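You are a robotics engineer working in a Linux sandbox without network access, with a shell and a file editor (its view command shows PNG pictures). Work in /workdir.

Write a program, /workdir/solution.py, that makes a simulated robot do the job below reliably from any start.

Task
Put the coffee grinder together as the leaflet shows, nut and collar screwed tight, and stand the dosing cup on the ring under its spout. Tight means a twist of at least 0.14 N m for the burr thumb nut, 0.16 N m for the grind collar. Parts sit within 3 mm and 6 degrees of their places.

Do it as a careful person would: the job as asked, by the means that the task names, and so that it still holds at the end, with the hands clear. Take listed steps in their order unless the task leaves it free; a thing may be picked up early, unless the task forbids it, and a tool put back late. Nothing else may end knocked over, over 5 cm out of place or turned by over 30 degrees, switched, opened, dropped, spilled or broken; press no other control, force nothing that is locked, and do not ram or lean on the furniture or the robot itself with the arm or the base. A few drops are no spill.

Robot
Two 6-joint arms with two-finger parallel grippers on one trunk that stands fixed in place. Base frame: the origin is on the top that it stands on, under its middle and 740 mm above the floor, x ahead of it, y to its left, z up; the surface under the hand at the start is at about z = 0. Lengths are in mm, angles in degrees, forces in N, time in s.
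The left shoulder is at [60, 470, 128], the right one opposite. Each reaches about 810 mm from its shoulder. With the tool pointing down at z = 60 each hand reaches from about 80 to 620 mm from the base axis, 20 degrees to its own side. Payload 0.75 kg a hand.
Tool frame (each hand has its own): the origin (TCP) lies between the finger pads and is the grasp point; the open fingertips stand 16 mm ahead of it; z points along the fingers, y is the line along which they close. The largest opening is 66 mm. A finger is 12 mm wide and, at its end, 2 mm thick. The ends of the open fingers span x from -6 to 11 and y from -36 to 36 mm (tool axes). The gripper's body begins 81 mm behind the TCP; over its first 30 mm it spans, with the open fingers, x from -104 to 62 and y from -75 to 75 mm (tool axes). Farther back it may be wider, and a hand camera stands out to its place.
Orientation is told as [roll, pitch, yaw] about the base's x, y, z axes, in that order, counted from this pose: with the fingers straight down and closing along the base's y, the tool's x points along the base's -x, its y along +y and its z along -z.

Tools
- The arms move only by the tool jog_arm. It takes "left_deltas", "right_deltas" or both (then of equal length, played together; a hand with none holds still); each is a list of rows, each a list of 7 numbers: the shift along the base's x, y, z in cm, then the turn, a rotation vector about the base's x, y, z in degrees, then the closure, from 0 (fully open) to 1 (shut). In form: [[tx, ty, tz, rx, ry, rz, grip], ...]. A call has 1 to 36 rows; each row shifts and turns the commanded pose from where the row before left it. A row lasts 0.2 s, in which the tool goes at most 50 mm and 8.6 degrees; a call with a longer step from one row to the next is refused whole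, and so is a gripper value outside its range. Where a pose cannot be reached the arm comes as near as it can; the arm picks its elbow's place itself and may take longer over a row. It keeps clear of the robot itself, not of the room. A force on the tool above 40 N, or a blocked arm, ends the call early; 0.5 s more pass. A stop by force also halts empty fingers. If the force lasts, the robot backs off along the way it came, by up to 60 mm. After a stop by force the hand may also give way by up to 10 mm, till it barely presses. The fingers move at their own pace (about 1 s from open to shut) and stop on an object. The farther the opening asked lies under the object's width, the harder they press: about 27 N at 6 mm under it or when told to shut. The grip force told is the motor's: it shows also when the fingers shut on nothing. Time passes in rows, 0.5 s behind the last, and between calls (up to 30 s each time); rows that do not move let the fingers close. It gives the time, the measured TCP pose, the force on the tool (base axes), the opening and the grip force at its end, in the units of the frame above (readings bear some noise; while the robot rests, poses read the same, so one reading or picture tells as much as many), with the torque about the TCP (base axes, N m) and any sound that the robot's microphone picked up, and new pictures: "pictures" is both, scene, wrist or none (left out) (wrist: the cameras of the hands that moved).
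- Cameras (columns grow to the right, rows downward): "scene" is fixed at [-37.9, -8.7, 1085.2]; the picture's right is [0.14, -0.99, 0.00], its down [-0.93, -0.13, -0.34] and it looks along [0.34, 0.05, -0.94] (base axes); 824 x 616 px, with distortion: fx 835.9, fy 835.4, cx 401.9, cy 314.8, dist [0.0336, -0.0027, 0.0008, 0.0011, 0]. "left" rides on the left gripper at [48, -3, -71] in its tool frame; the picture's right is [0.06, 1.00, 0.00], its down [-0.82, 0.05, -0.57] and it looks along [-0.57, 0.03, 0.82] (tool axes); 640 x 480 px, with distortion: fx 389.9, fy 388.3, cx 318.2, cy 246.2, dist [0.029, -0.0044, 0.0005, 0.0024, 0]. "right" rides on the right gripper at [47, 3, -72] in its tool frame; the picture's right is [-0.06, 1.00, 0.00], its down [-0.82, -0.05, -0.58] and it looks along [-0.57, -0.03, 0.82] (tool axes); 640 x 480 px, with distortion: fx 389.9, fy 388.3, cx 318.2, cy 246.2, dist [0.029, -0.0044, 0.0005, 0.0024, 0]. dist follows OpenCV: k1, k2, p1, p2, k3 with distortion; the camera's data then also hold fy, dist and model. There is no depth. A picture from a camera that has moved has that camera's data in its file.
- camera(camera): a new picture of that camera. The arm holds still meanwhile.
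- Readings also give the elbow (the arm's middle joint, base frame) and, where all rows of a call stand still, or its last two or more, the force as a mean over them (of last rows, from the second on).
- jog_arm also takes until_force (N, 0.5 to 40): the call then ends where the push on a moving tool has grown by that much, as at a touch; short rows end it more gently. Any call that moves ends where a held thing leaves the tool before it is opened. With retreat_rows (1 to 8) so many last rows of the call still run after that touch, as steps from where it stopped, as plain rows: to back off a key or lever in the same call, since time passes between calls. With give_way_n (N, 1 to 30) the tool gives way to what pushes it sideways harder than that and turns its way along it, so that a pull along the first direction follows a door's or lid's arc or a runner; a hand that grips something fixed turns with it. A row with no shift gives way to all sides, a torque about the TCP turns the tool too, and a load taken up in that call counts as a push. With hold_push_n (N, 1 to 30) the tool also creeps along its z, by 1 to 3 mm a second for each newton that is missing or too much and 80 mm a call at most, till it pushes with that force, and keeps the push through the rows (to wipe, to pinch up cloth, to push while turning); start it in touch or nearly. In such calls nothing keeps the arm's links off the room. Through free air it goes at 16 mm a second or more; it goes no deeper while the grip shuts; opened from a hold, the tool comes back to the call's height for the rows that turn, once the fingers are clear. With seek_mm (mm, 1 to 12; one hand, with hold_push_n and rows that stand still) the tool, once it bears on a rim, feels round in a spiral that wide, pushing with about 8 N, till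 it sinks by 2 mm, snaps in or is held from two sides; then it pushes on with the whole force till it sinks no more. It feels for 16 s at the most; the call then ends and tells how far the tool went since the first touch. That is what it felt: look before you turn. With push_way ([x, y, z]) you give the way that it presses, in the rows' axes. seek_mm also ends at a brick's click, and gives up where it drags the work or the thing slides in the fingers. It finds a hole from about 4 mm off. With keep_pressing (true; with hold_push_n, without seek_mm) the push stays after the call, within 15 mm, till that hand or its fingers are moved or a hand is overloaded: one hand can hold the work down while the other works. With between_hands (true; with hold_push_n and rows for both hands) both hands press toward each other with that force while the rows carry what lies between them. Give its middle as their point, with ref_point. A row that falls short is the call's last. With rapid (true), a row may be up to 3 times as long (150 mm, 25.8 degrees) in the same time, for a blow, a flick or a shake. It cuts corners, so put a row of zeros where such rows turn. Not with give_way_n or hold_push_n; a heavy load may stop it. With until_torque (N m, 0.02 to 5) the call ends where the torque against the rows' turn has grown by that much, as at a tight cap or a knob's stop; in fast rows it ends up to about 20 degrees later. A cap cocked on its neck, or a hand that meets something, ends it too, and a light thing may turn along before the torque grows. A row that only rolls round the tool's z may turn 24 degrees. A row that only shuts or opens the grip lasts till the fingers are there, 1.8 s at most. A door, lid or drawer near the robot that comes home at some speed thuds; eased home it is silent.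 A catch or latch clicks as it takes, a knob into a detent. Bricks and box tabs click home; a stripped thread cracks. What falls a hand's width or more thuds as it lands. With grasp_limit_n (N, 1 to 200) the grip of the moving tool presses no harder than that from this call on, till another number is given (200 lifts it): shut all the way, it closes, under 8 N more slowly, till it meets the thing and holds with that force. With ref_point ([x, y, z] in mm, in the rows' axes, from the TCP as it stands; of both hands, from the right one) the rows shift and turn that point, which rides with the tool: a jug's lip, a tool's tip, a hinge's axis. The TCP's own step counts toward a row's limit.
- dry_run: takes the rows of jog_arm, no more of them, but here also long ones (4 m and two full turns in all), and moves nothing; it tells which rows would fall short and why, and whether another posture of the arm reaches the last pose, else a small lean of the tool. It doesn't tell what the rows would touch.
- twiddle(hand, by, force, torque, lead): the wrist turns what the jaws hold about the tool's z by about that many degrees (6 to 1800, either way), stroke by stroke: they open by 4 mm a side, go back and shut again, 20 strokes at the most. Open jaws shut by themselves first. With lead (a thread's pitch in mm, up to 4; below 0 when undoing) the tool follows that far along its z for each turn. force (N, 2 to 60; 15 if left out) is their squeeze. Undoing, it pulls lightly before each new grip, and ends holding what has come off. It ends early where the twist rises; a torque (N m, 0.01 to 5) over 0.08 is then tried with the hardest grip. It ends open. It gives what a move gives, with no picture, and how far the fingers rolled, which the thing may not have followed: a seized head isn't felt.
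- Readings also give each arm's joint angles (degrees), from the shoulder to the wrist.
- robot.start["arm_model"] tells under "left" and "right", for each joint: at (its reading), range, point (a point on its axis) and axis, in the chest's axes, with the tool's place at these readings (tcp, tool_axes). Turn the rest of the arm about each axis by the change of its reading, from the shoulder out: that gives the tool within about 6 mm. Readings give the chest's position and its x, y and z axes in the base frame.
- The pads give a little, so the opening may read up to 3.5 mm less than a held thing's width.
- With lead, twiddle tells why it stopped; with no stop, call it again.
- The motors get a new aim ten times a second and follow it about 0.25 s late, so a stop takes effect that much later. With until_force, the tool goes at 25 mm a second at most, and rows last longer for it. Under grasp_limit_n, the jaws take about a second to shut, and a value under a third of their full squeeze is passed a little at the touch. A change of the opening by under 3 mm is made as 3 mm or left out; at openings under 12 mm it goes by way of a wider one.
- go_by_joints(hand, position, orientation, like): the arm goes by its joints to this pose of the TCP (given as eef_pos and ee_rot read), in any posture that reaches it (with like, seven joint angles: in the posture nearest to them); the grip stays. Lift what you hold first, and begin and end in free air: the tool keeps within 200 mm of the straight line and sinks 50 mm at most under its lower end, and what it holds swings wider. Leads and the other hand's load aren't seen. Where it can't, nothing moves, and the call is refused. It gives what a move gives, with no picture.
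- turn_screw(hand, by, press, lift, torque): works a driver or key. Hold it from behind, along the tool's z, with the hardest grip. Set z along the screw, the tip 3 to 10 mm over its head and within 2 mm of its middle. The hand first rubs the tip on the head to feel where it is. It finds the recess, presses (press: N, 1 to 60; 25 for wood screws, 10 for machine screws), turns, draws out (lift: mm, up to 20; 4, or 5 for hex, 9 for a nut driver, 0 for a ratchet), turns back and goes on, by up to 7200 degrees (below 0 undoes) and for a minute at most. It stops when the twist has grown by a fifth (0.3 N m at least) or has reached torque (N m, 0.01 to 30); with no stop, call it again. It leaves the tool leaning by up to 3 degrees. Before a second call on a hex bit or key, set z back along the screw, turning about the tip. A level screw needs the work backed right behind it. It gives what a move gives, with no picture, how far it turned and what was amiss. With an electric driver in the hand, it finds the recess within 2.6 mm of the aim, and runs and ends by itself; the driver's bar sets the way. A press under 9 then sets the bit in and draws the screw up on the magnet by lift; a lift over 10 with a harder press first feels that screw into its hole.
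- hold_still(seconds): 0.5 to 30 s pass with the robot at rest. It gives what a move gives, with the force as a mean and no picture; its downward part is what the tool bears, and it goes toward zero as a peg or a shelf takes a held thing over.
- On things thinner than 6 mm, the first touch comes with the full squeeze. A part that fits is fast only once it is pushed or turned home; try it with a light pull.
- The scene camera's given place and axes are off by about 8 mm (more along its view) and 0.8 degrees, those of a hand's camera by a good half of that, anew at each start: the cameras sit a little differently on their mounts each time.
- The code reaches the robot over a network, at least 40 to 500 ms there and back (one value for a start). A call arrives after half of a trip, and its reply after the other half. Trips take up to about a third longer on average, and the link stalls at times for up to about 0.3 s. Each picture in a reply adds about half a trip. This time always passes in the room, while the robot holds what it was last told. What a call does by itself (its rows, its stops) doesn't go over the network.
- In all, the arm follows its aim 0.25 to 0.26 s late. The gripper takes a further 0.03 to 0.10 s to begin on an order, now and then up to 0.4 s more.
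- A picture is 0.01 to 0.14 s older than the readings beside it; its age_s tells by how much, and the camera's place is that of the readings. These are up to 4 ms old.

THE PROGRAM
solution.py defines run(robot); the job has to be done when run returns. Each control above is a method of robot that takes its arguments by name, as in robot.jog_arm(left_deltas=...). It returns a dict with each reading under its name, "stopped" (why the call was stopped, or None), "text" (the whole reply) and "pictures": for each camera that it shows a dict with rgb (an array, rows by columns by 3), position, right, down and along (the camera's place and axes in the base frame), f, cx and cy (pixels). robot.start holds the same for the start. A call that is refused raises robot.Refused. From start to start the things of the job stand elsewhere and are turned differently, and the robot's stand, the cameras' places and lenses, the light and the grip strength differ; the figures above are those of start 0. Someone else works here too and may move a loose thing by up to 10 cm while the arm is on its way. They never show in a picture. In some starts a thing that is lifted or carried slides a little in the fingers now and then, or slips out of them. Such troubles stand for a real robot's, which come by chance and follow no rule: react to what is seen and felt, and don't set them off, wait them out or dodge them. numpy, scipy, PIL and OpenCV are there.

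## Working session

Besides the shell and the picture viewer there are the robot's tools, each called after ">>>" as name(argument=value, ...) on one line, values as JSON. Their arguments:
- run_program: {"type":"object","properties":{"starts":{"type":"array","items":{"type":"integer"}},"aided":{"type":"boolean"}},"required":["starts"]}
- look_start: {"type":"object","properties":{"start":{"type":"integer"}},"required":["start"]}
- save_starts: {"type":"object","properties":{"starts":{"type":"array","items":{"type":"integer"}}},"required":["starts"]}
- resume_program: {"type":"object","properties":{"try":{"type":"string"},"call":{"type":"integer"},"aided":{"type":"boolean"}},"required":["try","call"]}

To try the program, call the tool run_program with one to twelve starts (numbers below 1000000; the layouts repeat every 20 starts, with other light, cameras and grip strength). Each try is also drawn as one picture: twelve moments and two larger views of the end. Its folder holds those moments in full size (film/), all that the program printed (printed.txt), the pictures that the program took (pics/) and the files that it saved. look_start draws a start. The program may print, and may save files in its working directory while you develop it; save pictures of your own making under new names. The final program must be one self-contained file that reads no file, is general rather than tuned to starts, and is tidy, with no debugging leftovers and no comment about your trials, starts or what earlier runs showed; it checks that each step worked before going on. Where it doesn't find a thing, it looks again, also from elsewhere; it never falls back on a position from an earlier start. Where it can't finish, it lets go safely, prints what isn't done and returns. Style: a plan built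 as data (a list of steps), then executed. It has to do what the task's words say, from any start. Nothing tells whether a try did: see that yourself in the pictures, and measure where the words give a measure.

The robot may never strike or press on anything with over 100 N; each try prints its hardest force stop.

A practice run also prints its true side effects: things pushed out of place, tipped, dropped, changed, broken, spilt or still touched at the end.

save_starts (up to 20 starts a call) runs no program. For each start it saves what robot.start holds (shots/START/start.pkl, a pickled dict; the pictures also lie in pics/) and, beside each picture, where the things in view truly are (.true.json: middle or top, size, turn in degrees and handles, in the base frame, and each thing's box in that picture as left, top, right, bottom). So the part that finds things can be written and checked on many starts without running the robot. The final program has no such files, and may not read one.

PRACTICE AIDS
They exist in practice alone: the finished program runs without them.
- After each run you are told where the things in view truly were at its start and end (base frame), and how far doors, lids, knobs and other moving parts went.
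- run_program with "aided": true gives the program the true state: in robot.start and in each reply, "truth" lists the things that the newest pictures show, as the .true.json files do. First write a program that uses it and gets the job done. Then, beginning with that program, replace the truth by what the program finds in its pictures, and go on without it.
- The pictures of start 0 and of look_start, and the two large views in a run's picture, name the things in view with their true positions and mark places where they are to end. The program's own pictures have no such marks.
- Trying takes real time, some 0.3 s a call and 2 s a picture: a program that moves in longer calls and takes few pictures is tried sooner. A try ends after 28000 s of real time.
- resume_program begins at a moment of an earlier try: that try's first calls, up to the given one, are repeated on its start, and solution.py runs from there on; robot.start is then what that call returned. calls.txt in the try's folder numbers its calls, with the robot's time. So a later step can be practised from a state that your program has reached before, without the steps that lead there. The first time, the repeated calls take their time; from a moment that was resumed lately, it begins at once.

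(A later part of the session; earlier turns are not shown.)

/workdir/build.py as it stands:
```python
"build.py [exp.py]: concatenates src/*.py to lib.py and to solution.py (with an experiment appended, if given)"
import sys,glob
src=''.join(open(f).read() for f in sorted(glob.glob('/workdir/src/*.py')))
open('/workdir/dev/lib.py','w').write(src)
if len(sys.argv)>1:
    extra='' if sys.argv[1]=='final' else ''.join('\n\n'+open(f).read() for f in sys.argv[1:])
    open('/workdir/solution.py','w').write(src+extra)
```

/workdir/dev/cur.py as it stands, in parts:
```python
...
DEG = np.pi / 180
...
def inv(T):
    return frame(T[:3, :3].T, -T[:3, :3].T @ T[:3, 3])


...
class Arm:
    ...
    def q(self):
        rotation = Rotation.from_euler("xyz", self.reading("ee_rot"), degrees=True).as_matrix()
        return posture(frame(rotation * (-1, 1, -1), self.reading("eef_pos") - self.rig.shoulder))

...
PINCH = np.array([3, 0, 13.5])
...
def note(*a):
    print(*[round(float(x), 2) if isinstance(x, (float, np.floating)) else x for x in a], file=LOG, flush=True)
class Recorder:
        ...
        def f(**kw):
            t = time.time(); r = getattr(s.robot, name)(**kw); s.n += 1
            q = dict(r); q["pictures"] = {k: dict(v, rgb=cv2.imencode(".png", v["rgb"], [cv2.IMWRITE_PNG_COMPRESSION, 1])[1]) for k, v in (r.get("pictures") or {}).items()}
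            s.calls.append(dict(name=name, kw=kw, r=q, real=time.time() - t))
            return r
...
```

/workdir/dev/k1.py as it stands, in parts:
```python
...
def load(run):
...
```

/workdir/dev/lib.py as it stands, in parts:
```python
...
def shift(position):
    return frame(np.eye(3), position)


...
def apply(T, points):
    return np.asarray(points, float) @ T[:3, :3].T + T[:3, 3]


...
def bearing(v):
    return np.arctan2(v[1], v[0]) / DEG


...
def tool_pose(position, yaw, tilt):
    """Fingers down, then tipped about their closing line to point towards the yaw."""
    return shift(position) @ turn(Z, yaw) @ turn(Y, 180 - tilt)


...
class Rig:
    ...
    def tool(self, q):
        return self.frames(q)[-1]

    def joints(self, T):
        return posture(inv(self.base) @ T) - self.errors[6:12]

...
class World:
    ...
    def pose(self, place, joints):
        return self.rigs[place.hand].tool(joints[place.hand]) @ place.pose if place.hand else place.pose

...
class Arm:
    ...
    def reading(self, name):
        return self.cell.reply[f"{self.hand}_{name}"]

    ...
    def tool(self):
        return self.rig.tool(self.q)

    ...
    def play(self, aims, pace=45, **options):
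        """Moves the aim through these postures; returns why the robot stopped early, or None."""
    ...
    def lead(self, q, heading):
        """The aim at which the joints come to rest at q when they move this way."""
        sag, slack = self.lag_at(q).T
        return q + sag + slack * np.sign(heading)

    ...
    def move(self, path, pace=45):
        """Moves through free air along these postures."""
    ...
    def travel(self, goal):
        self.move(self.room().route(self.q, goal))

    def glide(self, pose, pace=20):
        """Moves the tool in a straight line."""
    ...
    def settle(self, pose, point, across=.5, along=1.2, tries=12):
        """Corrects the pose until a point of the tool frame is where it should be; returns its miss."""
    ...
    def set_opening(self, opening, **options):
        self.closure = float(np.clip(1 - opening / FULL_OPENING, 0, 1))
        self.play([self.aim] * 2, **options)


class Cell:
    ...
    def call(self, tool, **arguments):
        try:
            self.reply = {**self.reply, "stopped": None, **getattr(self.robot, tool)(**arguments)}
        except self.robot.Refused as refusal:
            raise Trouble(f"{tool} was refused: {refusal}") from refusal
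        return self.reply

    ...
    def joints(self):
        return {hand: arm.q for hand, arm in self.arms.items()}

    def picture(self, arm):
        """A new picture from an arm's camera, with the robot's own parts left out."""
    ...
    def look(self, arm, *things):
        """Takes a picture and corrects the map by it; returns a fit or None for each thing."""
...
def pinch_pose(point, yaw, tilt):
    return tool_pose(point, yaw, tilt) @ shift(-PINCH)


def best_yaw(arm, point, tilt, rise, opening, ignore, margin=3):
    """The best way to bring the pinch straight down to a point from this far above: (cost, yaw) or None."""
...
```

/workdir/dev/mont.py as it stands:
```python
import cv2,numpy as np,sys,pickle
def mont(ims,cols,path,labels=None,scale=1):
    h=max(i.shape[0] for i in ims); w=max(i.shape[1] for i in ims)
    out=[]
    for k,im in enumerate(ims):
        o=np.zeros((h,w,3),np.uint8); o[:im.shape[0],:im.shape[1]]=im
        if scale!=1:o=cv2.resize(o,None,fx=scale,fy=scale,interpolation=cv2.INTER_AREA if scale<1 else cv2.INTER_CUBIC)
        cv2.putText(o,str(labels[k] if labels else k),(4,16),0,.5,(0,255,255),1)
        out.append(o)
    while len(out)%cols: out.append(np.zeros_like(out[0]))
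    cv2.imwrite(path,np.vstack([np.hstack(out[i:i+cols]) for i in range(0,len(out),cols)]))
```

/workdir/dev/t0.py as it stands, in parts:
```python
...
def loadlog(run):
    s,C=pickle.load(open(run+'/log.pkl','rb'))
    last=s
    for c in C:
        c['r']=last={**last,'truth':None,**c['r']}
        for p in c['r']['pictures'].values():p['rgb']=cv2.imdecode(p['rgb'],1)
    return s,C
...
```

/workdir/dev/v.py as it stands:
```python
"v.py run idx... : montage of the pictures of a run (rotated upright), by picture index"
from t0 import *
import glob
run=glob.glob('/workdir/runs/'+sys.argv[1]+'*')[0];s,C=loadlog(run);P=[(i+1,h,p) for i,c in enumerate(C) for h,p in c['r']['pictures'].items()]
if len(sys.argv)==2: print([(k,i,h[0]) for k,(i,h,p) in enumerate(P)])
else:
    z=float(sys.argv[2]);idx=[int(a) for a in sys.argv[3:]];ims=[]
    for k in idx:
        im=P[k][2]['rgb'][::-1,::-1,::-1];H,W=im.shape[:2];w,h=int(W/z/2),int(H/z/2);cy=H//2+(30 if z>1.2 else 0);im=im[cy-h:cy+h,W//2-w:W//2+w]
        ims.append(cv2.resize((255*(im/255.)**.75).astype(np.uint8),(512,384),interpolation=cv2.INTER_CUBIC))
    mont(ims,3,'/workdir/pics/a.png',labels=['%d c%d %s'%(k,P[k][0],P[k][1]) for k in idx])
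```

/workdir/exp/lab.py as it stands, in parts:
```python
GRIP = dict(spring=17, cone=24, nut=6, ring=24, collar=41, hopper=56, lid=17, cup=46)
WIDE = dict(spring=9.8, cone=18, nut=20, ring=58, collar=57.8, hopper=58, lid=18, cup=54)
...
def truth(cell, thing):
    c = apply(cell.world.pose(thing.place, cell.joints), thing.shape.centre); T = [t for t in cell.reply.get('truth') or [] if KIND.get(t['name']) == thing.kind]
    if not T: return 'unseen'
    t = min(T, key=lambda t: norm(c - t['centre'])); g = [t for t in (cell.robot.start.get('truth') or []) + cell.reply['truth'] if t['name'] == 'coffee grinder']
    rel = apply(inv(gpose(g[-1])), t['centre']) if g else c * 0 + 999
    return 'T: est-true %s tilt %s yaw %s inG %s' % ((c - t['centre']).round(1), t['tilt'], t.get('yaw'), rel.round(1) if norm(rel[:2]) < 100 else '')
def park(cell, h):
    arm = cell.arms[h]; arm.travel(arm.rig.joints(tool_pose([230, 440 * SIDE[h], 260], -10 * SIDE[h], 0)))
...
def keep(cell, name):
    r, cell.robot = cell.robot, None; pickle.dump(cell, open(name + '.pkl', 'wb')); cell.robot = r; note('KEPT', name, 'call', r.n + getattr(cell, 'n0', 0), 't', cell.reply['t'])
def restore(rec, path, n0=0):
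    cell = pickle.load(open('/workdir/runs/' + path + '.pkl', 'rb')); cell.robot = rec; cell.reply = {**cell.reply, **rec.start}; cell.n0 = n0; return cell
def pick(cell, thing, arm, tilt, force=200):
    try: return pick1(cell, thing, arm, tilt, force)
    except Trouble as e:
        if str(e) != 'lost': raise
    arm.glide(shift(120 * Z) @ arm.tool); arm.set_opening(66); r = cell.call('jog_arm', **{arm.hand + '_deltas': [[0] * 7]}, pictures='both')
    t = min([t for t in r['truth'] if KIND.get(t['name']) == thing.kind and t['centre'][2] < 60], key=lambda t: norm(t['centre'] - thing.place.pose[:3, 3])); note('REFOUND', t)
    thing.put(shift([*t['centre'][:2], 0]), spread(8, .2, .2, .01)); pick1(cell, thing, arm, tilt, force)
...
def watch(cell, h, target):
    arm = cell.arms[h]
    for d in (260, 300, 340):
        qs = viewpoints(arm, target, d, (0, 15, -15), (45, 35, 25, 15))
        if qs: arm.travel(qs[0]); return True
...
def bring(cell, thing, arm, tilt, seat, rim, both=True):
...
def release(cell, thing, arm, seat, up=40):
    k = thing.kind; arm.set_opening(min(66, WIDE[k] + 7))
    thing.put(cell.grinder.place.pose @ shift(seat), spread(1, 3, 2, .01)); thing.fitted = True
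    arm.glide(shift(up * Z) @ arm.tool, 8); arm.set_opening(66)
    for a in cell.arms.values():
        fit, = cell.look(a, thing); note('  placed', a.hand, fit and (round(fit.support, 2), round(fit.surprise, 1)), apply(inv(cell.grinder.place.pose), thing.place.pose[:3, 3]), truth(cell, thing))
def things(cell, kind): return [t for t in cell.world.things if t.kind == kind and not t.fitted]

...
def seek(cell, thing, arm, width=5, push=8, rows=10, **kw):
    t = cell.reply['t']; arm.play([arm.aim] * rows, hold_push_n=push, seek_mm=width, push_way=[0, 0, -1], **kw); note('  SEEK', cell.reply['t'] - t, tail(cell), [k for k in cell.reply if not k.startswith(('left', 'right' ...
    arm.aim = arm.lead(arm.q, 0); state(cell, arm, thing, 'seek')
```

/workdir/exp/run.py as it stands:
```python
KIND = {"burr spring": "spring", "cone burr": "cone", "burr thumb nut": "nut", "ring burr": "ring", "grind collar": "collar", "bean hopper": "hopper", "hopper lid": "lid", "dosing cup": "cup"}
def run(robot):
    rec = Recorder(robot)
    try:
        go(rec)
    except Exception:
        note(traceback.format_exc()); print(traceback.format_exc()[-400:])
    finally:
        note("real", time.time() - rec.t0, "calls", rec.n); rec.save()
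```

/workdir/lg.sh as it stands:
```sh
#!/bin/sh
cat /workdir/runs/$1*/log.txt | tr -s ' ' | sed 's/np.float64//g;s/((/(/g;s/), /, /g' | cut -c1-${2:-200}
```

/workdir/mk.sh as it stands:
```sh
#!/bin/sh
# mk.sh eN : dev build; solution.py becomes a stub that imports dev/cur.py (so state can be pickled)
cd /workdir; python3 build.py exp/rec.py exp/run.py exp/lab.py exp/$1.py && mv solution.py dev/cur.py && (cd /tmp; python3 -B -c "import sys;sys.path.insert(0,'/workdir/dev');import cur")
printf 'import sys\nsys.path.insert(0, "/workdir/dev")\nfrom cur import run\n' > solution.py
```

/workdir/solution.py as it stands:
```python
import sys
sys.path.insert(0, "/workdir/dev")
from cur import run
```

View /workdir/pics/a.png

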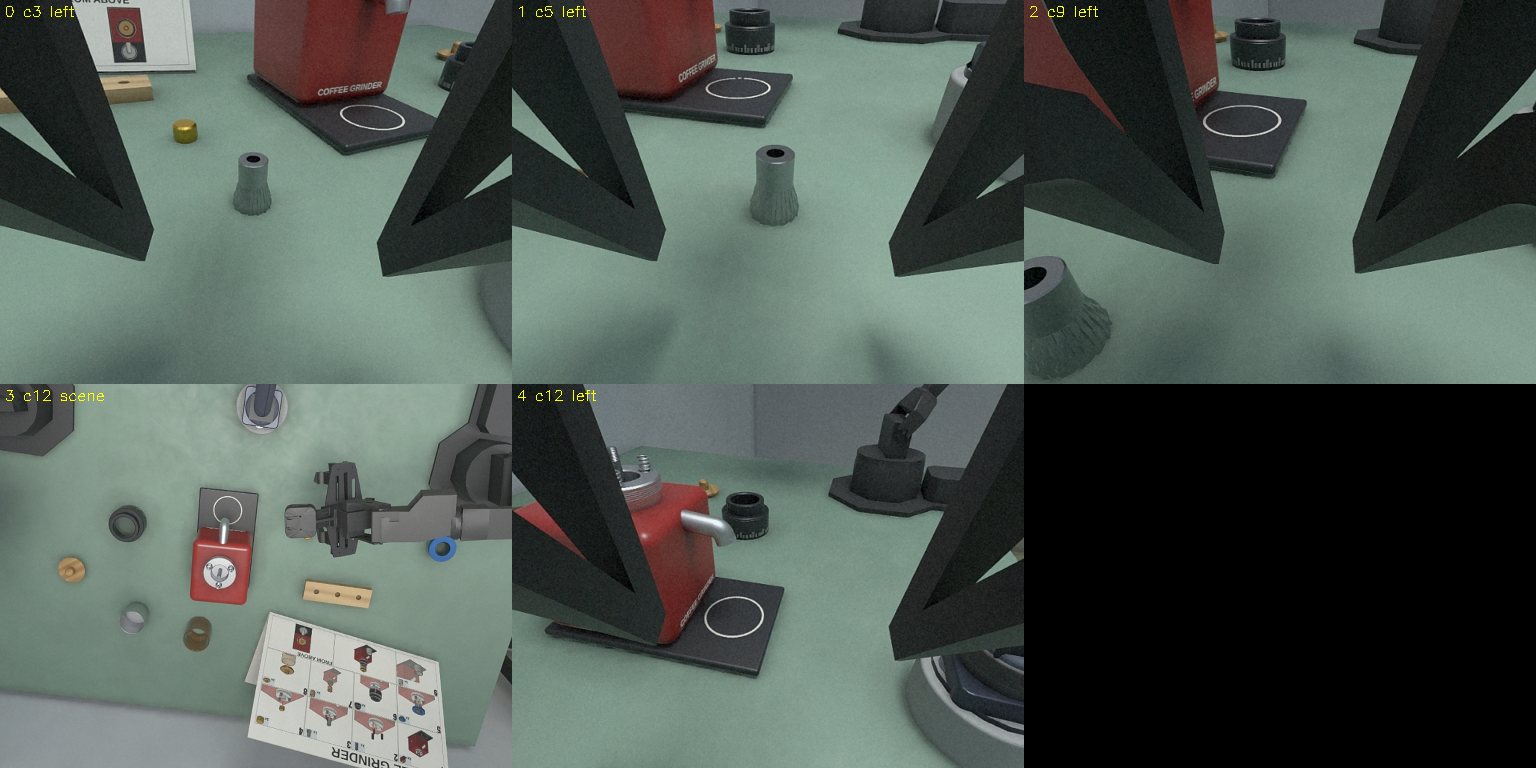

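```bash
cd /workdir; sed -i "s/arm.glide(shift(120 \* Z) @ arm.tool); arm.set_opening(66); r = /arm.glide(shift(120 * Z) @ arm.tool); arm.set_opening(66); park(cell, arm.hand); r = /" exp/lab.py; ./mk.sh e4; python3 - <<'E'
import pickle,json,glob
for i in range(20):
    T=json.load(open(glob.glob(f'/workdir/shots/{i}/pics/*scene.true.json')[0]))
    T=T if isinstance(T,list) else T.get('things',T)
    print(i,[(t['centre'][2],t.get('tilt')) for t in T if 'spring' in t['name']])
E
```

```text
0 [(13.0, 0), (13.0, 0), (13.0, 0), (8.0, 0)]
1 [(13.0, 0), (13.0, 0), (13.0, 0), (8.0, 0)]
2 [(13.0, 0), (13.0, 0), (13.0, 0), (8.0, 0)]
3 [(13.0, 0), (13.0, 0), (13.0, 0), (8.0, 0)]
4 [(13.0, 0), (13.0, 0), (13.0, 0), (8.0, 0)]
5 [(13.0, 0), (13.0, 0), (13.0, 0), (8.0, 0)]
6 [(13.0, 0), (13.0, 0), (13.0, 0), (8.0, 0)]
7 [(13.0, 0), (13.0, 0), (8.0, 0)]
8 [(13.0, 0), (13.0, 0), (13.0, 0), (8.0, 0)]
9 [(13.0, 0), (13.0, 0), (13.0, 0), (8.0, 0)]
10 [(13.0, 0), (13.0, 0), (13.0, 0), (8.0, 0)]
11 [(13.0, 0), (13.0, 0), (13.0, 0), (8.0, 0)]
12 [(13.0, 0), (13.0, 0), (13.0, 0), (8.0, 0)]
13 [(13.0, 0), (13.0, 0), (13.0, 0), (8.0, 0)]
14 [(13.0, 0), (13.0, 0), (13.0, 0), (8.0, 0)]
15 [(13.0, 0), (8.0, 0)]
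16 [(13.0, 0), (13.0, 0), (13.0, 0), (8.0, 0)]
17 [(13.0, 0), (13.0, 0), (13.0, 0), (8.0, 0)]
18 [(13.0, 0), (13.0, 0), (13.0, 0), (8.0, 0)]
19 [(13.0, 0), (13.0, 0), (13.0, 0), (8.0, 0)]
```

>>> resume_program(try="011_start0", call=138, aided=true)

```text
start 0: the program ran to its end; ended at 333 s after 65 calls; force stops 0; side effects: gr nut is still touched; picture: runs/013_start0/film.png
truly, at the start (base frame, mm): coffee grinder middle [281.0, -39.0, 85.0], turned -88.0 degrees; burr spring middle [383.0, 88.0, 13.0], turned 110.0 degrees; burr spring middle [274.0, 100.0, 13.0], turned 157.0 degrees; burr spring middle [310.0, 175.0, 13.0], turned 147.0 degrees; cone burr middle [140.0, 113.0, 17.0], turned 33.0 degrees; ring burr middle [229.0, 424.0, 15.0], turned -87.0 degrees; bean hopper middle [499.0, -72.0, 34.0], turned 159.0 degrees; hopper lid middle [399.0, -363.0, 14.0], turned 127.0 degrees; dosing cup middle [483.0, -216.0, 29.0], turned 134.0 degrees; burr thumb nut middle [245.0, 135.0, 8.0], turned -128.0 degrees; grind collar middle [274.0, -246.0, 26.0], turned -84.0 degrees; spring block middle [370.0, 225.0, 8.0], turned -90.0 degrees; grinder leaflet middle [567.0, 273.0, 133.0], turned -100.0 degrees
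truly, at the end (base frame, mm): coffee grinder middle [281.0, -39.0, 85.0], turned -88.0 degrees; burr spring middle [334.0, -37.0, 146.0], turned 99.0 degrees; burr spring middle [297.0, -18.0, 146.0], turned 151.0 degrees; burr spring middle [298.0, -59.0, 146.0], turned 36.0 degrees; cone burr middle [309.0, -38.0, 144.0], turned -8.0 degrees; ring burr middle [229.0, 424.0, 15.0], turned -87.0 degrees; bean hopper middle [499.0, -72.0, 34.0], turned 159.0 degrees; hopper lid middle [399.0, -363.0, 14.0], turned 127.0 degrees; dosing cup middle [483.0, -216.0, 29.0], turned 134.0 degrees; burr thumb nut middle [241.0, 140.0, 70.0], turned -127.0 degrees; grind collar middle [274.0, -246.0, 26.0], turned -84.0 degrees; spring block middle [370.0, 225.0, 8.0], turned -90.0 degrees; grinder leaflet middle [567.0, 273.0, 133.0], turned -100.0 degrees
 keep(cell, 'nuthover'); seek(cell, t, arm, 3, 5)
              ~~~~~^^^^^^^^^^^^^^^^^^^^^^^^^^^^^^
  File "/workdir/dev/cur.py", line 1062, in bring
    cost, yaw = best_yaw(arm, at(max(seat[2] + GRIP[k], 155)), tilt, rim - seat[2] + 35, min(66, WIDE[k] + 8), [thing], 1); note('BRING', k, yaw - bearing(at(0) - arm.rig.shoulder))
    ^^^^^^^^^
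TypeError: cannot unpack non-iterable NoneType object
```

```bash
cd /workdir; ./lg.sh 013 420
```

```text
PICK cone left 20 0.0
 view (0.86, 0.5) [140.18 112.72 0.01] T: est-true [ 0.2 -0.3 0. ] tilt 0 yaw 33.0 inG 
 view (0.85, 2.2) [139.15 112.92 0.08] T: est-true [-0.9 -0.1 0.1] tilt 0 yaw 33.0 inG 
 settle 1 [-1.16 0.23 -1.47]
 hover None [139.08 112.85 0.09]
REFOUND {'name': 'cone burr', 'centre': [211.0, 136.0, 17.0], 'size': [26.0, 26.0, 34.0], 'yaw': 32.0, 'tilt': 0, 'foot_top_z': [0.0, 34.0]}
PICK cone left 20 30.0
 view (0.86, 0.9) [210.56 136.27 -0.02] T: est-true [-0.4 0.3 -0. ] tilt 0 yaw 32.0 inG 
 view (0.83, 1.1) [210.51 136.42 -0.01] T: est-true [-0.5 0.5 -0. ] tilt 0 yaw 32.0 inG 
 settle 1 [-0.42 1.11 0.03]
 hover (0.71, 1.2) [210.34 136.53 0.01]
 settle 0 [ 0.61 -0.22 -0.4 ]
 at (0.73, 2.2) [ 3.25 -0.22 12.72]
 width 16.8 26.7
 held (0.85, 0.9) [ 0.04 0.08 0.04 0.04 0.92 -0. ] 16.8 T: est-true [0. 0.2 0. ] tilt 0 yaw 33.0 inG 
BRING cone -15.01
 settle 0 [-0.85 -0.52 -0.96]
 look left [(0.79, 1.1, 107, (0.84, 1.7, 79)] [-0.03 0.02 0.12 0.06 -0.39 0. ] T: est-true [ 0.4 0.1 -0.2] tilt 0 yaw -11.0 inG [ 1.9 -2.1 192. ]
 look right [(0.79, 1.0, 214, (0.9, 2.0, 39)] [-0.02 0.02 0.05 0.08 -0.11 0. ] T: est-true [ 0.5 0.2 -0.4] tilt 0 yaw -11.0 inG [ 1.9 -2.1 192. ]
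 settle 3 [ 0.37 0.16 -0.44]
KEPT conehover call 173 t 282.6
 SEEK 10.0 ['the left tool went since the first touch: [0.0, 0.3, -41.4]'] ['stopped', 'text', 't', 'truth', 'pictures', 'arm_model', 'the left tool went since the first touch', 'stopped in row 10 (left hand)']
 seek foot [ 0.07 0.48 127.13] F [-3. 7.3 4.8] lag [ 0.08 -1.23 -3.16 -0.43 1.64 0.23] w 16.8 None
T: est-true [1.3 0.4 0.1] tilt 1 yaw -9.0 inG [ -0. -1. 144.]
 145 foot [ -0.91 -0.24 127.14] F [-6.1 8.5 -5.5] lag [ 0.22 -1.77 -4.04 -0.52 1.97 -0.07] w 16.8 None
 135 foot [ -0.58 -0.07 126.98] F [ 10.7 -17.1 9.3] lag [-0.14 -2.8 -3.19 -0.23 1.8 -0.22] w 16.8 None
 128 foot [ -0.31 0.01 126.87] F [ 9.2 -11.1 11.2] lag [-0.12 -2.24 -2.95 -0.6 1.64 -0.1 ] w 16.8 None
T: est-true [ 1.1 0.7 -0.2] tilt 0 yaw -8.0 inG [ -0. -1. 144.]
 placed left (0.73, 0.6) [ 0.45 -0.04 126.86] T: est-true [ 1.1 0.5 -0.2] tilt 0 yaw -8.0 inG [ -0. -1. 144.]
 placed right (0.77, 1.9) [ 0.53 -0.03 126.36] T: est-true [ 1. 0.3 -0.7] tilt 0 yaw -8.0 inG [ -0. -1. 144.]
KEPT cone call 185 t 308.1
PICK nut left 0 0.0
 view (0.82, 0.6) [244.02 136. 0. ] T: est-true [-1. 1. -0.4] tilt 0 yaw -128.0 inG 
 view (0.79, 0.8) [244.02 135.9 0.03] T: est-true [-1. 0.9 -0.4] tilt 0 yaw -128.0 inG 
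 settle 3 [-0.5 1.41 -1.47]
 hover (0.7, 0.7) [244.1 135.89 0.03]
 settle 2 [-0.43 0.12 0.19]
 at (0.74, 0.9) [ 2.99 0.34 13.96]
 width 18.9 26.8
 held (0.81, 0.8) [ 0.36 0.01 0.33 0.01 0.4 -0. ] 18.9 T: est-true [-0.6 0.5 -0.3] tilt 0 yaw -127.0 inG 
Traceback (most recent call last):
 File "/workdir/dev/cur.py", line 975, in run
 go(rec)
 ~~^^^^^
 File "/workdir/dev/cur.py", line 1099, in go
 yaw, at = bring(cell, t, arm, 0, seat, 169.5); keep(cell, 'nuthover'); seek(cell, t, arm, 3, 5)
 ~~~~~^^^^^^^^^^^^^^^^^^^^^^^^^^^^^^
 File "/workdir/dev/cur.py", line 1062, in bring
 cost, yaw = best_yaw(arm, at(max(seat[2] + GRIP[k], 155), tilt, rim - seat[2] + 35, min(66, WIDE[k] + 8, [thing], 1); note('BRING', k, yaw - bearing(at(0) - arm.rig.shoulder))
 ^^^^^^^^^
TypeError: cannot unpack non-iterable NoneType object

real 106.63 calls 65
```

```bash
cd /workdir; cat >> exp/lab.py <<'E'
def brief(r): return [l for l in r['text'].split('\n') if not l.startswith(('left_', 'right_', 'chest', 't:'))]
def regrip(cell, thing, arm, tilt, height, opening, rise=40, yaw=None):
    point = apply(thing.place.pose, height * Z)
    if yaw is None: cost, yaw = best_yaw(arm, point, tilt, rise, opening, [thing], 1)
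    else: yaw += bearing(point - arm.rig.shoulder)
    arm.set_opening(opening); arm.travel(arm.rig.joints(pinch_pose(point + rise * Z, yaw, tilt)))
    fits = cell.look(arm, cell.grinder, thing); note('  regrip look', [f and (round(f.support, 2), round(f.surprise, 1), f.count) for f in fits], apply(inv(cell.grinder.place.pose), thing.place.pose[:3, 3]), truth(cell, thing))
    point = apply(thing.place.pose, height * Z); point[:2] = cell.grinder.place.pose[:2, 3]
    arm.glide(pinch_pose(point, yaw, tilt), 8); arm.settle(pinch_pose(point, yaw, tilt), PINCH, .7, 1.); return yaw
E
cat > exp/e5.py <<'E'
def go(rec):
    cell = restore(rec, '013_start0/cone', 185); arm = cell.arms['left']; G = cell.grinder; R = cell.arms['right']
    t = things(cell, 'nut')[0]; pick(cell, t, arm, 25); seat = 165 * Z
    yaw, at = bring(cell, t, arm, 25, seat, 169.5); keep(cell, 'nuthover'); seek(cell, t, arm, 3, 6)
    cell.picture(R); note(truth(cell, t)); keep(cell, 'nutseek')
    release(cell, t, arm, seat); park(cell, 'left'); keep(cell, 'nuton')
    regrip(cell, t, R, 0, 7, 30); watch(cell, 'left', at(170)); keep(cell, 'nutgrip')
    for by in (90, -90, 360, 720):
        t0 = cell.reply['t']; r = cell.call('twiddle', hand='right', by=by, lead=1 * np.sign(by), force=15); note(by, r['t'] - t0, brief(r)); R.aim = R.lead(R.q, 0)
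        note(apply(inv(G.place.pose) @ R.tool, PINCH), R.q / DEG, R.opening); cell.picture(arm); note(truth(cell, t))
E
./mk.sh e5
```

```text
(no output)
```

>>> resume_program(try="013_start0", call=185, aided=true)

```text
start 0: the program ran to its end; ended at 308 s after 0 calls; force stops 0; side effects: none; picture: runs/014_start0/film.png
truly, at the start (base frame, mm): coffee grinder middle [281.0, -39.0, 85.0], turned -88.0 degrees; burr spring middle [383.0, 88.0, 13.0], turned 110.0 degrees; burr spring middle [274.0, 100.0, 13.0], turned 157.0 degrees; burr spring middle [310.0, 175.0, 13.0], turned 147.0 degrees; cone burr middle [140.0, 113.0, 17.0], turned 33.0 degrees; ring burr middle [229.0, 424.0, 15.0], turned -87.0 degrees; bean hopper middle [499.0, -72.0, 34.0], turned 159.0 degrees; hopper lid middle [399.0, -363.0, 14.0], turned 127.0 degrees; dosing cup middle [483.0, -216.0, 29.0], turned 134.0 degrees; burr thumb nut middle [245.0, 135.0, 8.0], turned -128.0 degrees; grind collar middle [274.0, -246.0, 26.0], turned -84.0 degrees; spring block middle [370.0, 225.0, 8.0], turned -90.0 degrees; grinder leaflet middle [567.0, 273.0, 133.0], turned -100.0 degrees
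truly, at the end (base frame, mm): coffee grinder middle [281.0, -39.0, 85.0], turned -88.0 degrees; burr spring middle [298.0, -59.0, 146.0], turned 36.0 degrees; bean hopper middle [499.0, -72.0, 34.0], turned 159.0 degrees; hopper lid middle [399.0, -363.0, 14.0], turned 127.0 degrees; dosing cup middle [483.0, -216.0, 29.0], turned 134.0 degrees; burr thumb nut middle [245.0, 135.0, 8.0], turned -128.0 degrees; grind collar middle [274.0, -246.0, 26.0], turned -84.0 degrees; spring block middle [370.0, 225.0, 8.0], turned -90.0 degrees; grinder leaflet middle [567.0, 273.0, 133.0], turned -100.0 degrees
/dev/cur.py", line 1020, in pick
    try: return pick1(cell, thing, arm, tilt, force)
                ~~~~~^^^^^^^^^^^^^^^^^^^^^^^^^^^^^^^
  File "/workdir/dev/cur.py", line 1029, in pick1
    cost, yaw = best_yaw(arm, point(), tilt, 60, opening, [thing]); note('PICK', k, arm.hand, tilt, yaw - bearing(point() - arm.rig.shoulder))
    ^^^^^^^^^
TypeError: cannot unpack non-iterable NoneType object
```

```bash
cd /workdir; ./lg.sh 014 420; python3 dev/v.py 014
```

```text
Traceback (most recent call last):
 File "/workdir/dev/cur.py", line 975, in run
 go(rec)
 ~~^^^^^
 File "/workdir/dev/cur.py", line 1101, in go
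 t = things(cell, 'nut')[0]; pick(cell, t, arm, 25); seat = 165 * Z
 ~~~~^^^^^^^^^^^^^^^^^^
 File "/workdir/dev/cur.py", line 1020, in pick
 try: return pick1(cell, thing, arm, tilt, force)
 ~~~~~^^^^^^^^^^^^^^^^^^^^^^^^^^^^^^^
 File "/workdir/dev/cur.py", line 1029, in pick1
 cost, yaw = best_yaw(arm, point(, tilt, 60, opening, [thing]); note('PICK', k, arm.hand, tilt, yaw - bearing(point() - arm.rig.shoulder))
 ^^^^^^^^^
TypeError: cannot unpack non-iterable NoneType object

real 0.06 calls 0
[]
```

```bash
cd /workdir; sed -i 's/nut=6, ring=24/nut=8.5, ring=24/' exp/lab.py; ./mk.sh e5
```

```text
(no output)
```

>>> resume_program(try="013_start0", call=185, aided=true)

```text
start 0: the program ran to its end; ended at 495 s after 59 calls; force stops 0; side effects: gr nut is still touched; picture: runs/015_start0/film.png
truly, at the start (base frame, mm): coffee grinder middle [281.0, -39.0, 85.0], turned -88.0 degrees; burr spring middle [383.0, 88.0, 13.0], turned 110.0 degrees; burr spring middle [274.0, 100.0, 13.0], turned 157.0 degrees; burr spring middle [310.0, 175.0, 13.0], turned 147.0 degrees; cone burr middle [140.0, 113.0, 17.0], turned 33.0 degrees; ring burr middle [229.0, 424.0, 15.0], turned -87.0 degrees; bean hopper middle [499.0, -72.0, 34.0], turned 159.0 degrees; hopper lid middle [399.0, -363.0, 14.0], turned 127.0 degrees; dosing cup middle [483.0, -216.0, 29.0], turned 134.0 degrees; burr thumb nut middle [245.0, 135.0, 8.0], turned -128.0 degrees; grind collar middle [274.0, -246.0, 26.0], turned -84.0 degrees; spring block middle [370.0, 225.0, 8.0], turned -90.0 degrees; grinder leaflet middle [567.0, 273.0, 133.0], turned -100.0 degrees
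truly, at the end (base frame, mm): coffee grinder middle [281.0, -39.0, 85.0], turned -88.0 degrees; burr spring middle [333.0, -37.0, 146.0], turned 100.0 degrees; burr spring middle [296.0, -18.0, 146.0], turned 157.0 degrees; burr spring middle [298.0, -60.0, 146.0], turned 32.0 degrees; cone burr middle [309.0, -38.0, 144.0], turned -9.0 degrees; ring burr middle [229.0, 424.0, 15.0], turned -87.0 degrees; bean hopper middle [499.0, -72.0, 34.0], turned 159.0 degrees; hopper lid middle [399.0, -363.0, 14.0], turned 127.0 degrees; dosing cup middle [483.0, -216.0, 29.0], turned 134.0 degrees; burr thumb nut middle [309.0, -38.0, 175.0], turned -12.0 degrees; grind collar middle [274.0, -246.0, 26.0], turned -84.0 degrees; spring block middle [370.0, 225.0, 8.0], turned -90.0 degrees; grinder leaflet middle [567.0, 273.0, 133.0], turned -100.0 degrees
```

```bash
cd /workdir; ./lg.sh 015 420; python3 dev/v.py 015
```

```text
PICK nut left 25 30.0
 view (0.81, 0.8) [244.1 136.15 -0. ] T: est-true [-0.9 1.1 -0.5] tilt 0 yaw -128.0 inG 
 view (0.79, 0.6) [244.08 136.06 0.01] T: est-true [-0.9 1.1 -0.4] tilt 0 yaw -128.0 inG 
 settle 2 [-0.15 0.24 0.73]
 hover (0.79, 1.1) [244.04 136.02 0.02]
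 settle 4 [0.4 0.52 0.05]
 at (0.81, 1.1) [ 3.45 -0.44 13.77]
 width 18.9 27.2
 held (0.87, 0.9) [ 0.36 0.04 0.42 0.05 0.46 -0. ] 18.9 T: est-true [-0.5 0.5 -0. ] tilt 0 yaw -128.0 inG 
BRING nut -0.02
 settle 3 [ 0.17 -1.04 2.21]
 look left [(0.69, 0.7, 122, (0.84, 0.3, 53)] [ 0.06 0.01 -0.03 0.08 0.16 0. ] T: est-true [ 0.3 0.4 -0.2] tilt 1 yaw -161.0 inG [ 1. -0. 187.]
 look right [(0.77, 1.1, 205, (0.85, 1.6, 22)] [ 0.11 0.02 -0.09 0.17 -0.01 0. ] T: est-true [ 0.2 0.3 -0.5] tilt 1 yaw -161.0 inG [ 1. -0. 188.]
 settle 8 [-0.2 0.63 -1.8 ]
KEPT nuthover call 220 t 356.9
 SEEK 13.9 ['the left tool went since the first touch: [1.1, -2.0, -3.0]', 'stopped in row 10 (left hand): it sank and bears again, or is held from two sides; the commanded pose is now the measured one'] ['stopped', 'text', 't', 'truth', 'pictures', 'arm_model', 'the left tool went since the first touch', 'stopped in row 10 (left hand)']
 seek foot [ 2.74 0.95 165.98] F [0.4 0.5 0.2] lag [-0.1 -2.35 -4.41 0.73 1.45 -0.01] w 18.9 stopped in row 10 (left hand): it sank and bears again, or is held from two sides; the commanded pose is now the measured one
T: est-true [ 1.9 -1.6 -2.5] tilt 0 yaw -164.0 inG [ -0. -1. 176.]
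KEPT nutseek call 222 t 371.6
 placed left (0.76, 0.9) [ 0.14 0.12 168.05] T: est-true [ 1.1 0.4 -0.4] tilt 0 yaw -164.0 inG [ -0. -1. 176.]
 placed right (0.75, 1.3) [ 0.02 0.06 168.39] T: est-true [ 1.1 0.5 -0.1] tilt 0 yaw -164.0 inG [ -0. -1. 176.]
KEPT nuton call 228 t 382.9
 regrip look [(0.7, 0.8, 172, (0.72, 2.7, 95)] [ 0.2 -0.09 168.29] T: est-true [ 1.1 0.4 -0.2] tilt 0 yaw -164.0 inG [ -0. -1. 176.]
 settle 3 [ 0.09 -0.74 -0.22]
KEPT nutgrip call 236 t 395.4
90 7.6 ['fingers rolled: 90.0', 'strokes: 2']
[ -0.38 -0.01 177.33] [60.32 30.04 53.92 -2.01 95.86 90.4 ] 31.2
T: est-true [ 1.1 0.4 -0.2] tilt 0 yaw 106.0 inG [ -0. -1. 176.]
-90 7.7 ['fingers rolled: -90.0', 'strokes: 2']
[ 1.93 -1.13 179.15] [60.46 29.71 54.13 -1.61 95.48 0.4 ] 31.2
T: est-true [ 1.1 0.4 -0.2] tilt 0 yaw -165.0 inG [ -0. -1. 176.]
360 43.5 ['fingers rolled: 153.0', 'strokes: 5', 'stopped: the arm has no room for the strokes']
[ -3.4 -1.77 159.72] [ 60.67 29.03 59. -1.88 91.14 126.9 ] 17.4
T: est-true [1.1 0.4 0.8] tilt 0 yaw 45.0 inG [ -0. -1. 175.]
720 37.8 ['fingers rolled: 56.0', 'strokes: 3', 'stopped: the arm has no room for the strokes']
[ -1.46 0.43 164.16] [ 60.67 29.37 57.57 -2.11 92.97 172.05] 18.9
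T: est-true [1.1 0.4 0.8] tilt 0 yaw -12.0 inG [ -0. -1. 175.]
real 267.07 calls 59
[(0, 3, 'l'), (1, 5, 'l'), (2, 10, 'l'), (3, 16, 'l'), (4, 19, 'l'), (5, 26, 'l'), (6, 27, 'r'), (7, 37, 'r'), (8, 41, 'l'), (9, 42, 'r'), (10, 46, 'r'), (11, 53, 'l'), (12, 55, 'l'), (13, 57, 'l'), (14, 59, 'l')]
```

```bash
cd /workdir; python3 dev/v.py 015 2.5 7 9 11 12 13 14; python3 - <<'E'
import sys;sys.path.insert(0,'/workdir/dev')
from t0 import *
s,C=loadlog('runs/015_start0')
for c in C:
    if c['name']=='twiddle': print(c['kw'], round(c['real'],1)); print(c['r']['text']); print([k for k in c['r'] if not k.startswith(('left','right','chest'))])
E
```

```text
{'hand': 'right', 'by': 90, 'lead': np.int64(1), 'force': 15} 16.0
t: 403.0
left_eef_pos: [212.8, 104.3, 197.6]
left_ee_rot: [0.0, -44.8, -65.6]
left_force: [0.6, 1.8, 2.0]
left_mean force: [0.39, 1.43, 2.35]
left_ft_torque: [0.16, 0.11, 0.04]
left_width: 66.0
left_gripper_force: 0.1
left_joint angles: [68.3, -16.7, 0.0, 124.8, -4.3, 27.2, 5.8]
left_elbow: [49.1, 497.0, 432.0]
right_eef_pos: [314.0, -38.5, 189.7]
right_ee_rot: [0.2, -2.0, -30.3]
right_force: [6.1, 10.6, 2.6]
right_mean force: [6.18, 9.77, 1.75]
right_ft_torque: [-0.24, 0.19, 0.02]
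right_width: 31.2
right_gripper_force: 0.0
right_joint angles: [60.3, 30.0, 0.0, 54.0, -1.9, 95.8, 90.4]
right_elbow: [160.1, -295.0, 358.0]
chest position: [-0.1, 0.0, 127.9]
chest axes: [[1.0, 0.0, 0.0], [0.0, 1.0, 0.0], [0.0, 0.0, 1.0]]
fingers rolled: 90.0
strokes: 2
['stopped', 'text', 't', 'truth', 'pictures', 'arm_model', 'the left tool went since the first touch', 'stopped in row 10 (left hand)', 'fingers rolled', 'strokes']
{'hand': 'right', 'by': -90, 'lead': np.int64(-1), 'force': 15} 14.3
t: 411.5
left_eef_pos: [212.5, 104.2, 196.6]
left_ee_rot: [0.1, -44.7, -65.6]
left_force: [-0.2, 1.9, -0.2]
left_mean force: [0.06, 1.7, 1.4]
left_ft_torque: [0.12, 0.02, 0.0]
left_width: 66.0
left_gripper_force: 0.2
left_joint angles: [68.4, -16.7, 0.0, 124.9, -4.4, 27.2, 5.8]
left_elbow: [48.9, 496.9, 433.0]
right_eef_pos: [311.9, -36.9, 191.5]
right_ee_rot: [-1.6, -0.7, 59.9]
right_force: [0.9, 4.7, -1.1]
right_mean force: [1.84, 4.14, -2.32]
right_ft_torque: [0.13, -0.08, -0.04]
right_width: 31.2
right_gripper_force: 0.0
right_joint angles: [60.5, 29.7, 0.0, 54.1, -1.6, 95.5, 0.3]
right_elbow: [158.9, -296.1, 358.9]
chest position: [-0.1, 0.0, 127.9]
chest axes: [[1.0, 0.0, 0.0], [0.0, 1.0, 0.0], [0.0, 0.0, 1.0]]
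fingers rolled: -90.0
strokes: 2
['stopped', 'text', 't', 'truth', 'pictures', 'arm_model', 'the left tool went since the first touch', 'stopped in row 10 (left hand)', 'fingers rolled', 'strokes']
{'hand': 'right', 'by': 360, 'lead': np.int64(1), 'force': 15} 65.5
t: 455.8
left_eef_pos: [212.2, 103.8, 194.6]
left_ee_rot: [0.1, -44.5, -65.7]
left_force: [0.5, 1.2, 0.9]
left_ft_torque: [0.01, 0.01, 0.01]
left_width: 66.0
left_gripper_force: 0.1
left_joint angles: [68.4, -16.4, 0.0, 125.0, -4.4, 27.1, 5.8]
left_elbow: [50.0, 495.9, 433.0]
right_eef_pos: [310.8, -37.0, 172.0]
right_ee_rot: [1.8, -1.0, -66.3]
right_force: [3.0, 7.1, 4.3]
right_ft_torque: [-0.27, 0.1, 0.01]
right_width: 17.4
right_gripper_force: 13.0
right_joint angles: [60.7, 29.0, 0.0, 59.0, -1.9, 91.1, 126.9]
right_elbow: [156.9, -298.2, 362.0]
chest position: [-0.1, 0.0, 127.9]
chest axes: [[1.0, 0.0, 0.0], [0.0, 1.0, 0.0], [0.0, 0.0, 1.0]]
fingers rolled: 153.0
strokes: 5
stopped: the arm has no room for the strokes
['stopped', 'text', 't', 'truth', 'pictures', 'arm_model', 'the left tool went since the first touch', 'stopped in row 10 (left hand)', 'fingers rolled', 'strokes']
{'hand': 'right', 'by': 720, 'lead': np.int64(1), 'force': 15} 49.2
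t: 494.4
left_eef_pos: [212.2, 103.6, 194.1]
left_ee_rot: [0.1, -44.4, -65.7]
left_force: [-0.3, -0.1, 1.3]
left_ft_torque: [0.02, 0.02, 0.02]
left_width: 66.0
left_gripper_force: 0.2
left_joint angles: [68.4, -16.3, 0.0, 125.0, -4.4, 27.1, 5.9]
left_elbow: [49.9, 495.1, 433.2]
right_eef_pos: [310.8, -38.7, 176.5]
right_ee_rot: [2.1, -0.2, -111.5]
right_force: [1.5, 2.9, 3.8]
right_ft_torque: [-0.3, 0.12, 0.0]
right_width: 18.9
right_gripper_force: 12.9
right_joint angles: [60.7, 29.3, 0.0, 57.7, -2.1, 92.8, 172.1]
right_elbow: [157.0, -297.0, 361.0]
chest position: [-0.1, 0.0, 127.9]
chest axes: [[1.0, 0.0, 0.0], [0.0, 1.0, 0.0], [0.0, 0.0, 1.0]]
fingers rolled: 56.0
strokes: 3
stopped: the arm has no room for the strokes
['stopped', 'text', 't', 'truth', 'pictures', 'arm_model', 'the left tool went since the first touch', 'stopped in row 10 (left hand)', 'fingers rolled', 'strokes']
```

View /workdir/pics/a.png

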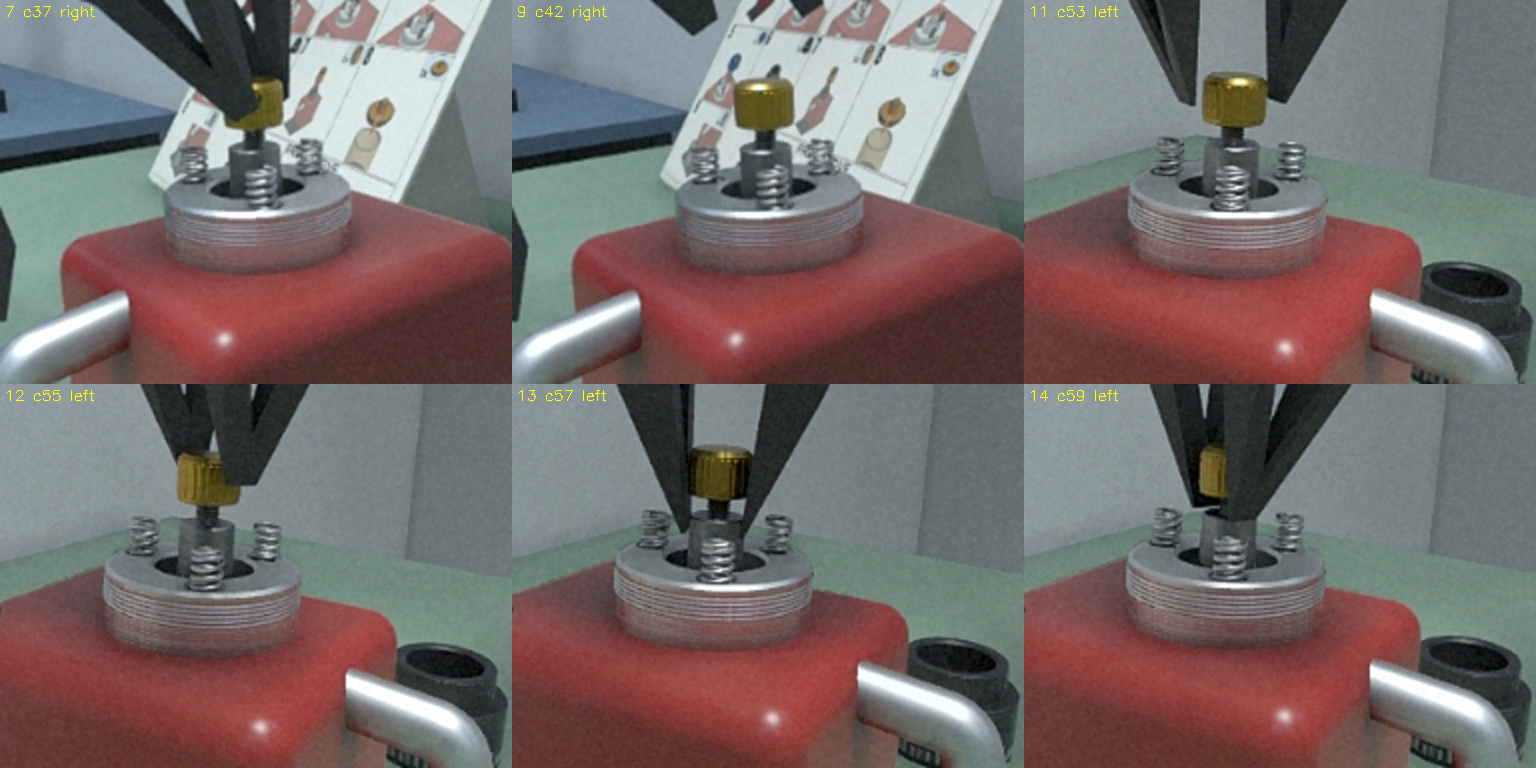

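```bash
cd /workdir
cat >> exp/lab.py <<'E'
def tz(arm): return float(np.array(arm.reading('ft_torque')) @ arm.tool[:3, 2])
def where(cell, arm, p=PINCH): return apply(inv(cell.grinder.place.pose) @ arm.tool, p)
E
cat > exp/e6.py <<'E'
def go(rec):
    cell = restore(rec, '015_start0/nutgrip', 236); L = cell.arms['left']; G = cell.grinder; R = cell.arms['right']
    t = things(cell, 'nut') or [t for t in cell.world.things if t.kind == 'nut']; t = t[0]
    P = np.array([.5, 0, 13.5]); z = 168.3 + 8; total = 0
    for k in range(10):
        R.set_opening(30); point = apply(G.place.pose, z * Z); b = bearing(point - R.rig.shoulder)
        pose = tool_pose(point, b + 150, 0) @ shift(-P); R.move([R.rig.joints(pose)]); R.settle(pose, P, .5, 1)
        R.set_opening(0, grasp_limit_n=15); note('stroke', k, where(cell, R, P), R.opening, R.q[5] / DEG, tz(R)); out = []; tight = False
        for i in range(10):
            R.play([R.aim + np.r_[0, 0, 0, 0, 0, 30] * DEG]); out.append(tz(R)); total += 30
            if abs(out[-1]) > .2: tight = True; break
        note('  tz', np.array(out), 'lag', (R.aim - R.q)[5] / DEG, where(cell, R, P), R.reading('force'), brief(cell.reply))
        cell.picture(L); note('  ', total, truth(cell, t))
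        if tight: break
        z = max(z - 1, 169.5)
        if k == 3: keep(cell, 'half')
    keep(cell, 'seated')
    for i in range(14):
        R.play([R.aim + np.r_[0, 0, 0, 0, 0, 4] * DEG] * 2); note('  more', R.q[5] / DEG, tz(R), (R.aim - R.q)[5] / DEG, brief(cell.reply))
        if i % 4 == 3: cell.picture(L); note('  ', truth(cell, t))
E
./mk.sh e6
```

```text
(no output)
```

>>> resume_program(try="015_start0", call=236, aided=true)

```text
start 0: the program ran to its end; ended at 743 s after 223 calls; force stops 0; side effects: none; picture: runs/016_start0/film.png
truly, at the start (base frame, mm): coffee grinder middle [281.0, -39.0, 85.0], turned -88.0 degrees; burr spring middle [383.0, 88.0, 13.0], turned 110.0 degrees; burr spring middle [274.0, 100.0, 13.0], turned 157.0 degrees; burr spring middle [310.0, 175.0, 13.0], turned 147.0 degrees; cone burr middle [140.0, 113.0, 17.0], turned 33.0 degrees; ring burr middle [229.0, 424.0, 15.0], turned -87.0 degrees; bean hopper middle [499.0, -72.0, 34.0], turned 159.0 degrees; hopper lid middle [399.0, -363.0, 14.0], turned 127.0 degrees; dosing cup middle [483.0, -216.0, 29.0], turned 134.0 degrees; burr thumb nut middle [245.0, 135.0, 8.0], turned -128.0 degrees; grind collar middle [274.0, -246.0, 26.0], turned -84.0 degrees; spring block middle [370.0, 225.0, 8.0], turned -90.0 degrees; grinder leaflet middle [567.0, 273.0, 133.0], turned -100.0 degrees
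truly, at the end (base frame, mm): coffee grinder middle [260.0, -34.0, 85.0], turned -95.0 degrees; burr spring middle [312.0, -38.0, 146.0], turned 97.0 degrees; burr spring middle [277.0, -15.0, 146.0], turned 142.0 degrees; burr spring middle [274.0, -56.0, 146.0], turned 30.0 degrees; cone burr middle [288.0, -36.0, 144.0], turned -14.0 degrees; ring burr middle [229.0, 424.0, 15.0], turned -87.0 degrees; bean hopper middle [499.0, -72.0, 34.0], turned 159.0 degrees; hopper lid middle [399.0, -363.0, 14.0], turned 127.0 degrees; dosing cup middle [483.0, -216.0, 29.0], turned 134.0 degrees; burr thumb nut middle [288.0, -36.0, 168.0], turned -168.0 degrees; grind collar middle [274.0, -246.0, 26.0], turned -84.0 degrees; spring block middle [370.0, 225.0, 8.0], turned -90.0 degrees; grinder leaflet middle [567.0, 273.0, 133.0], turned -100.0 degrees
```

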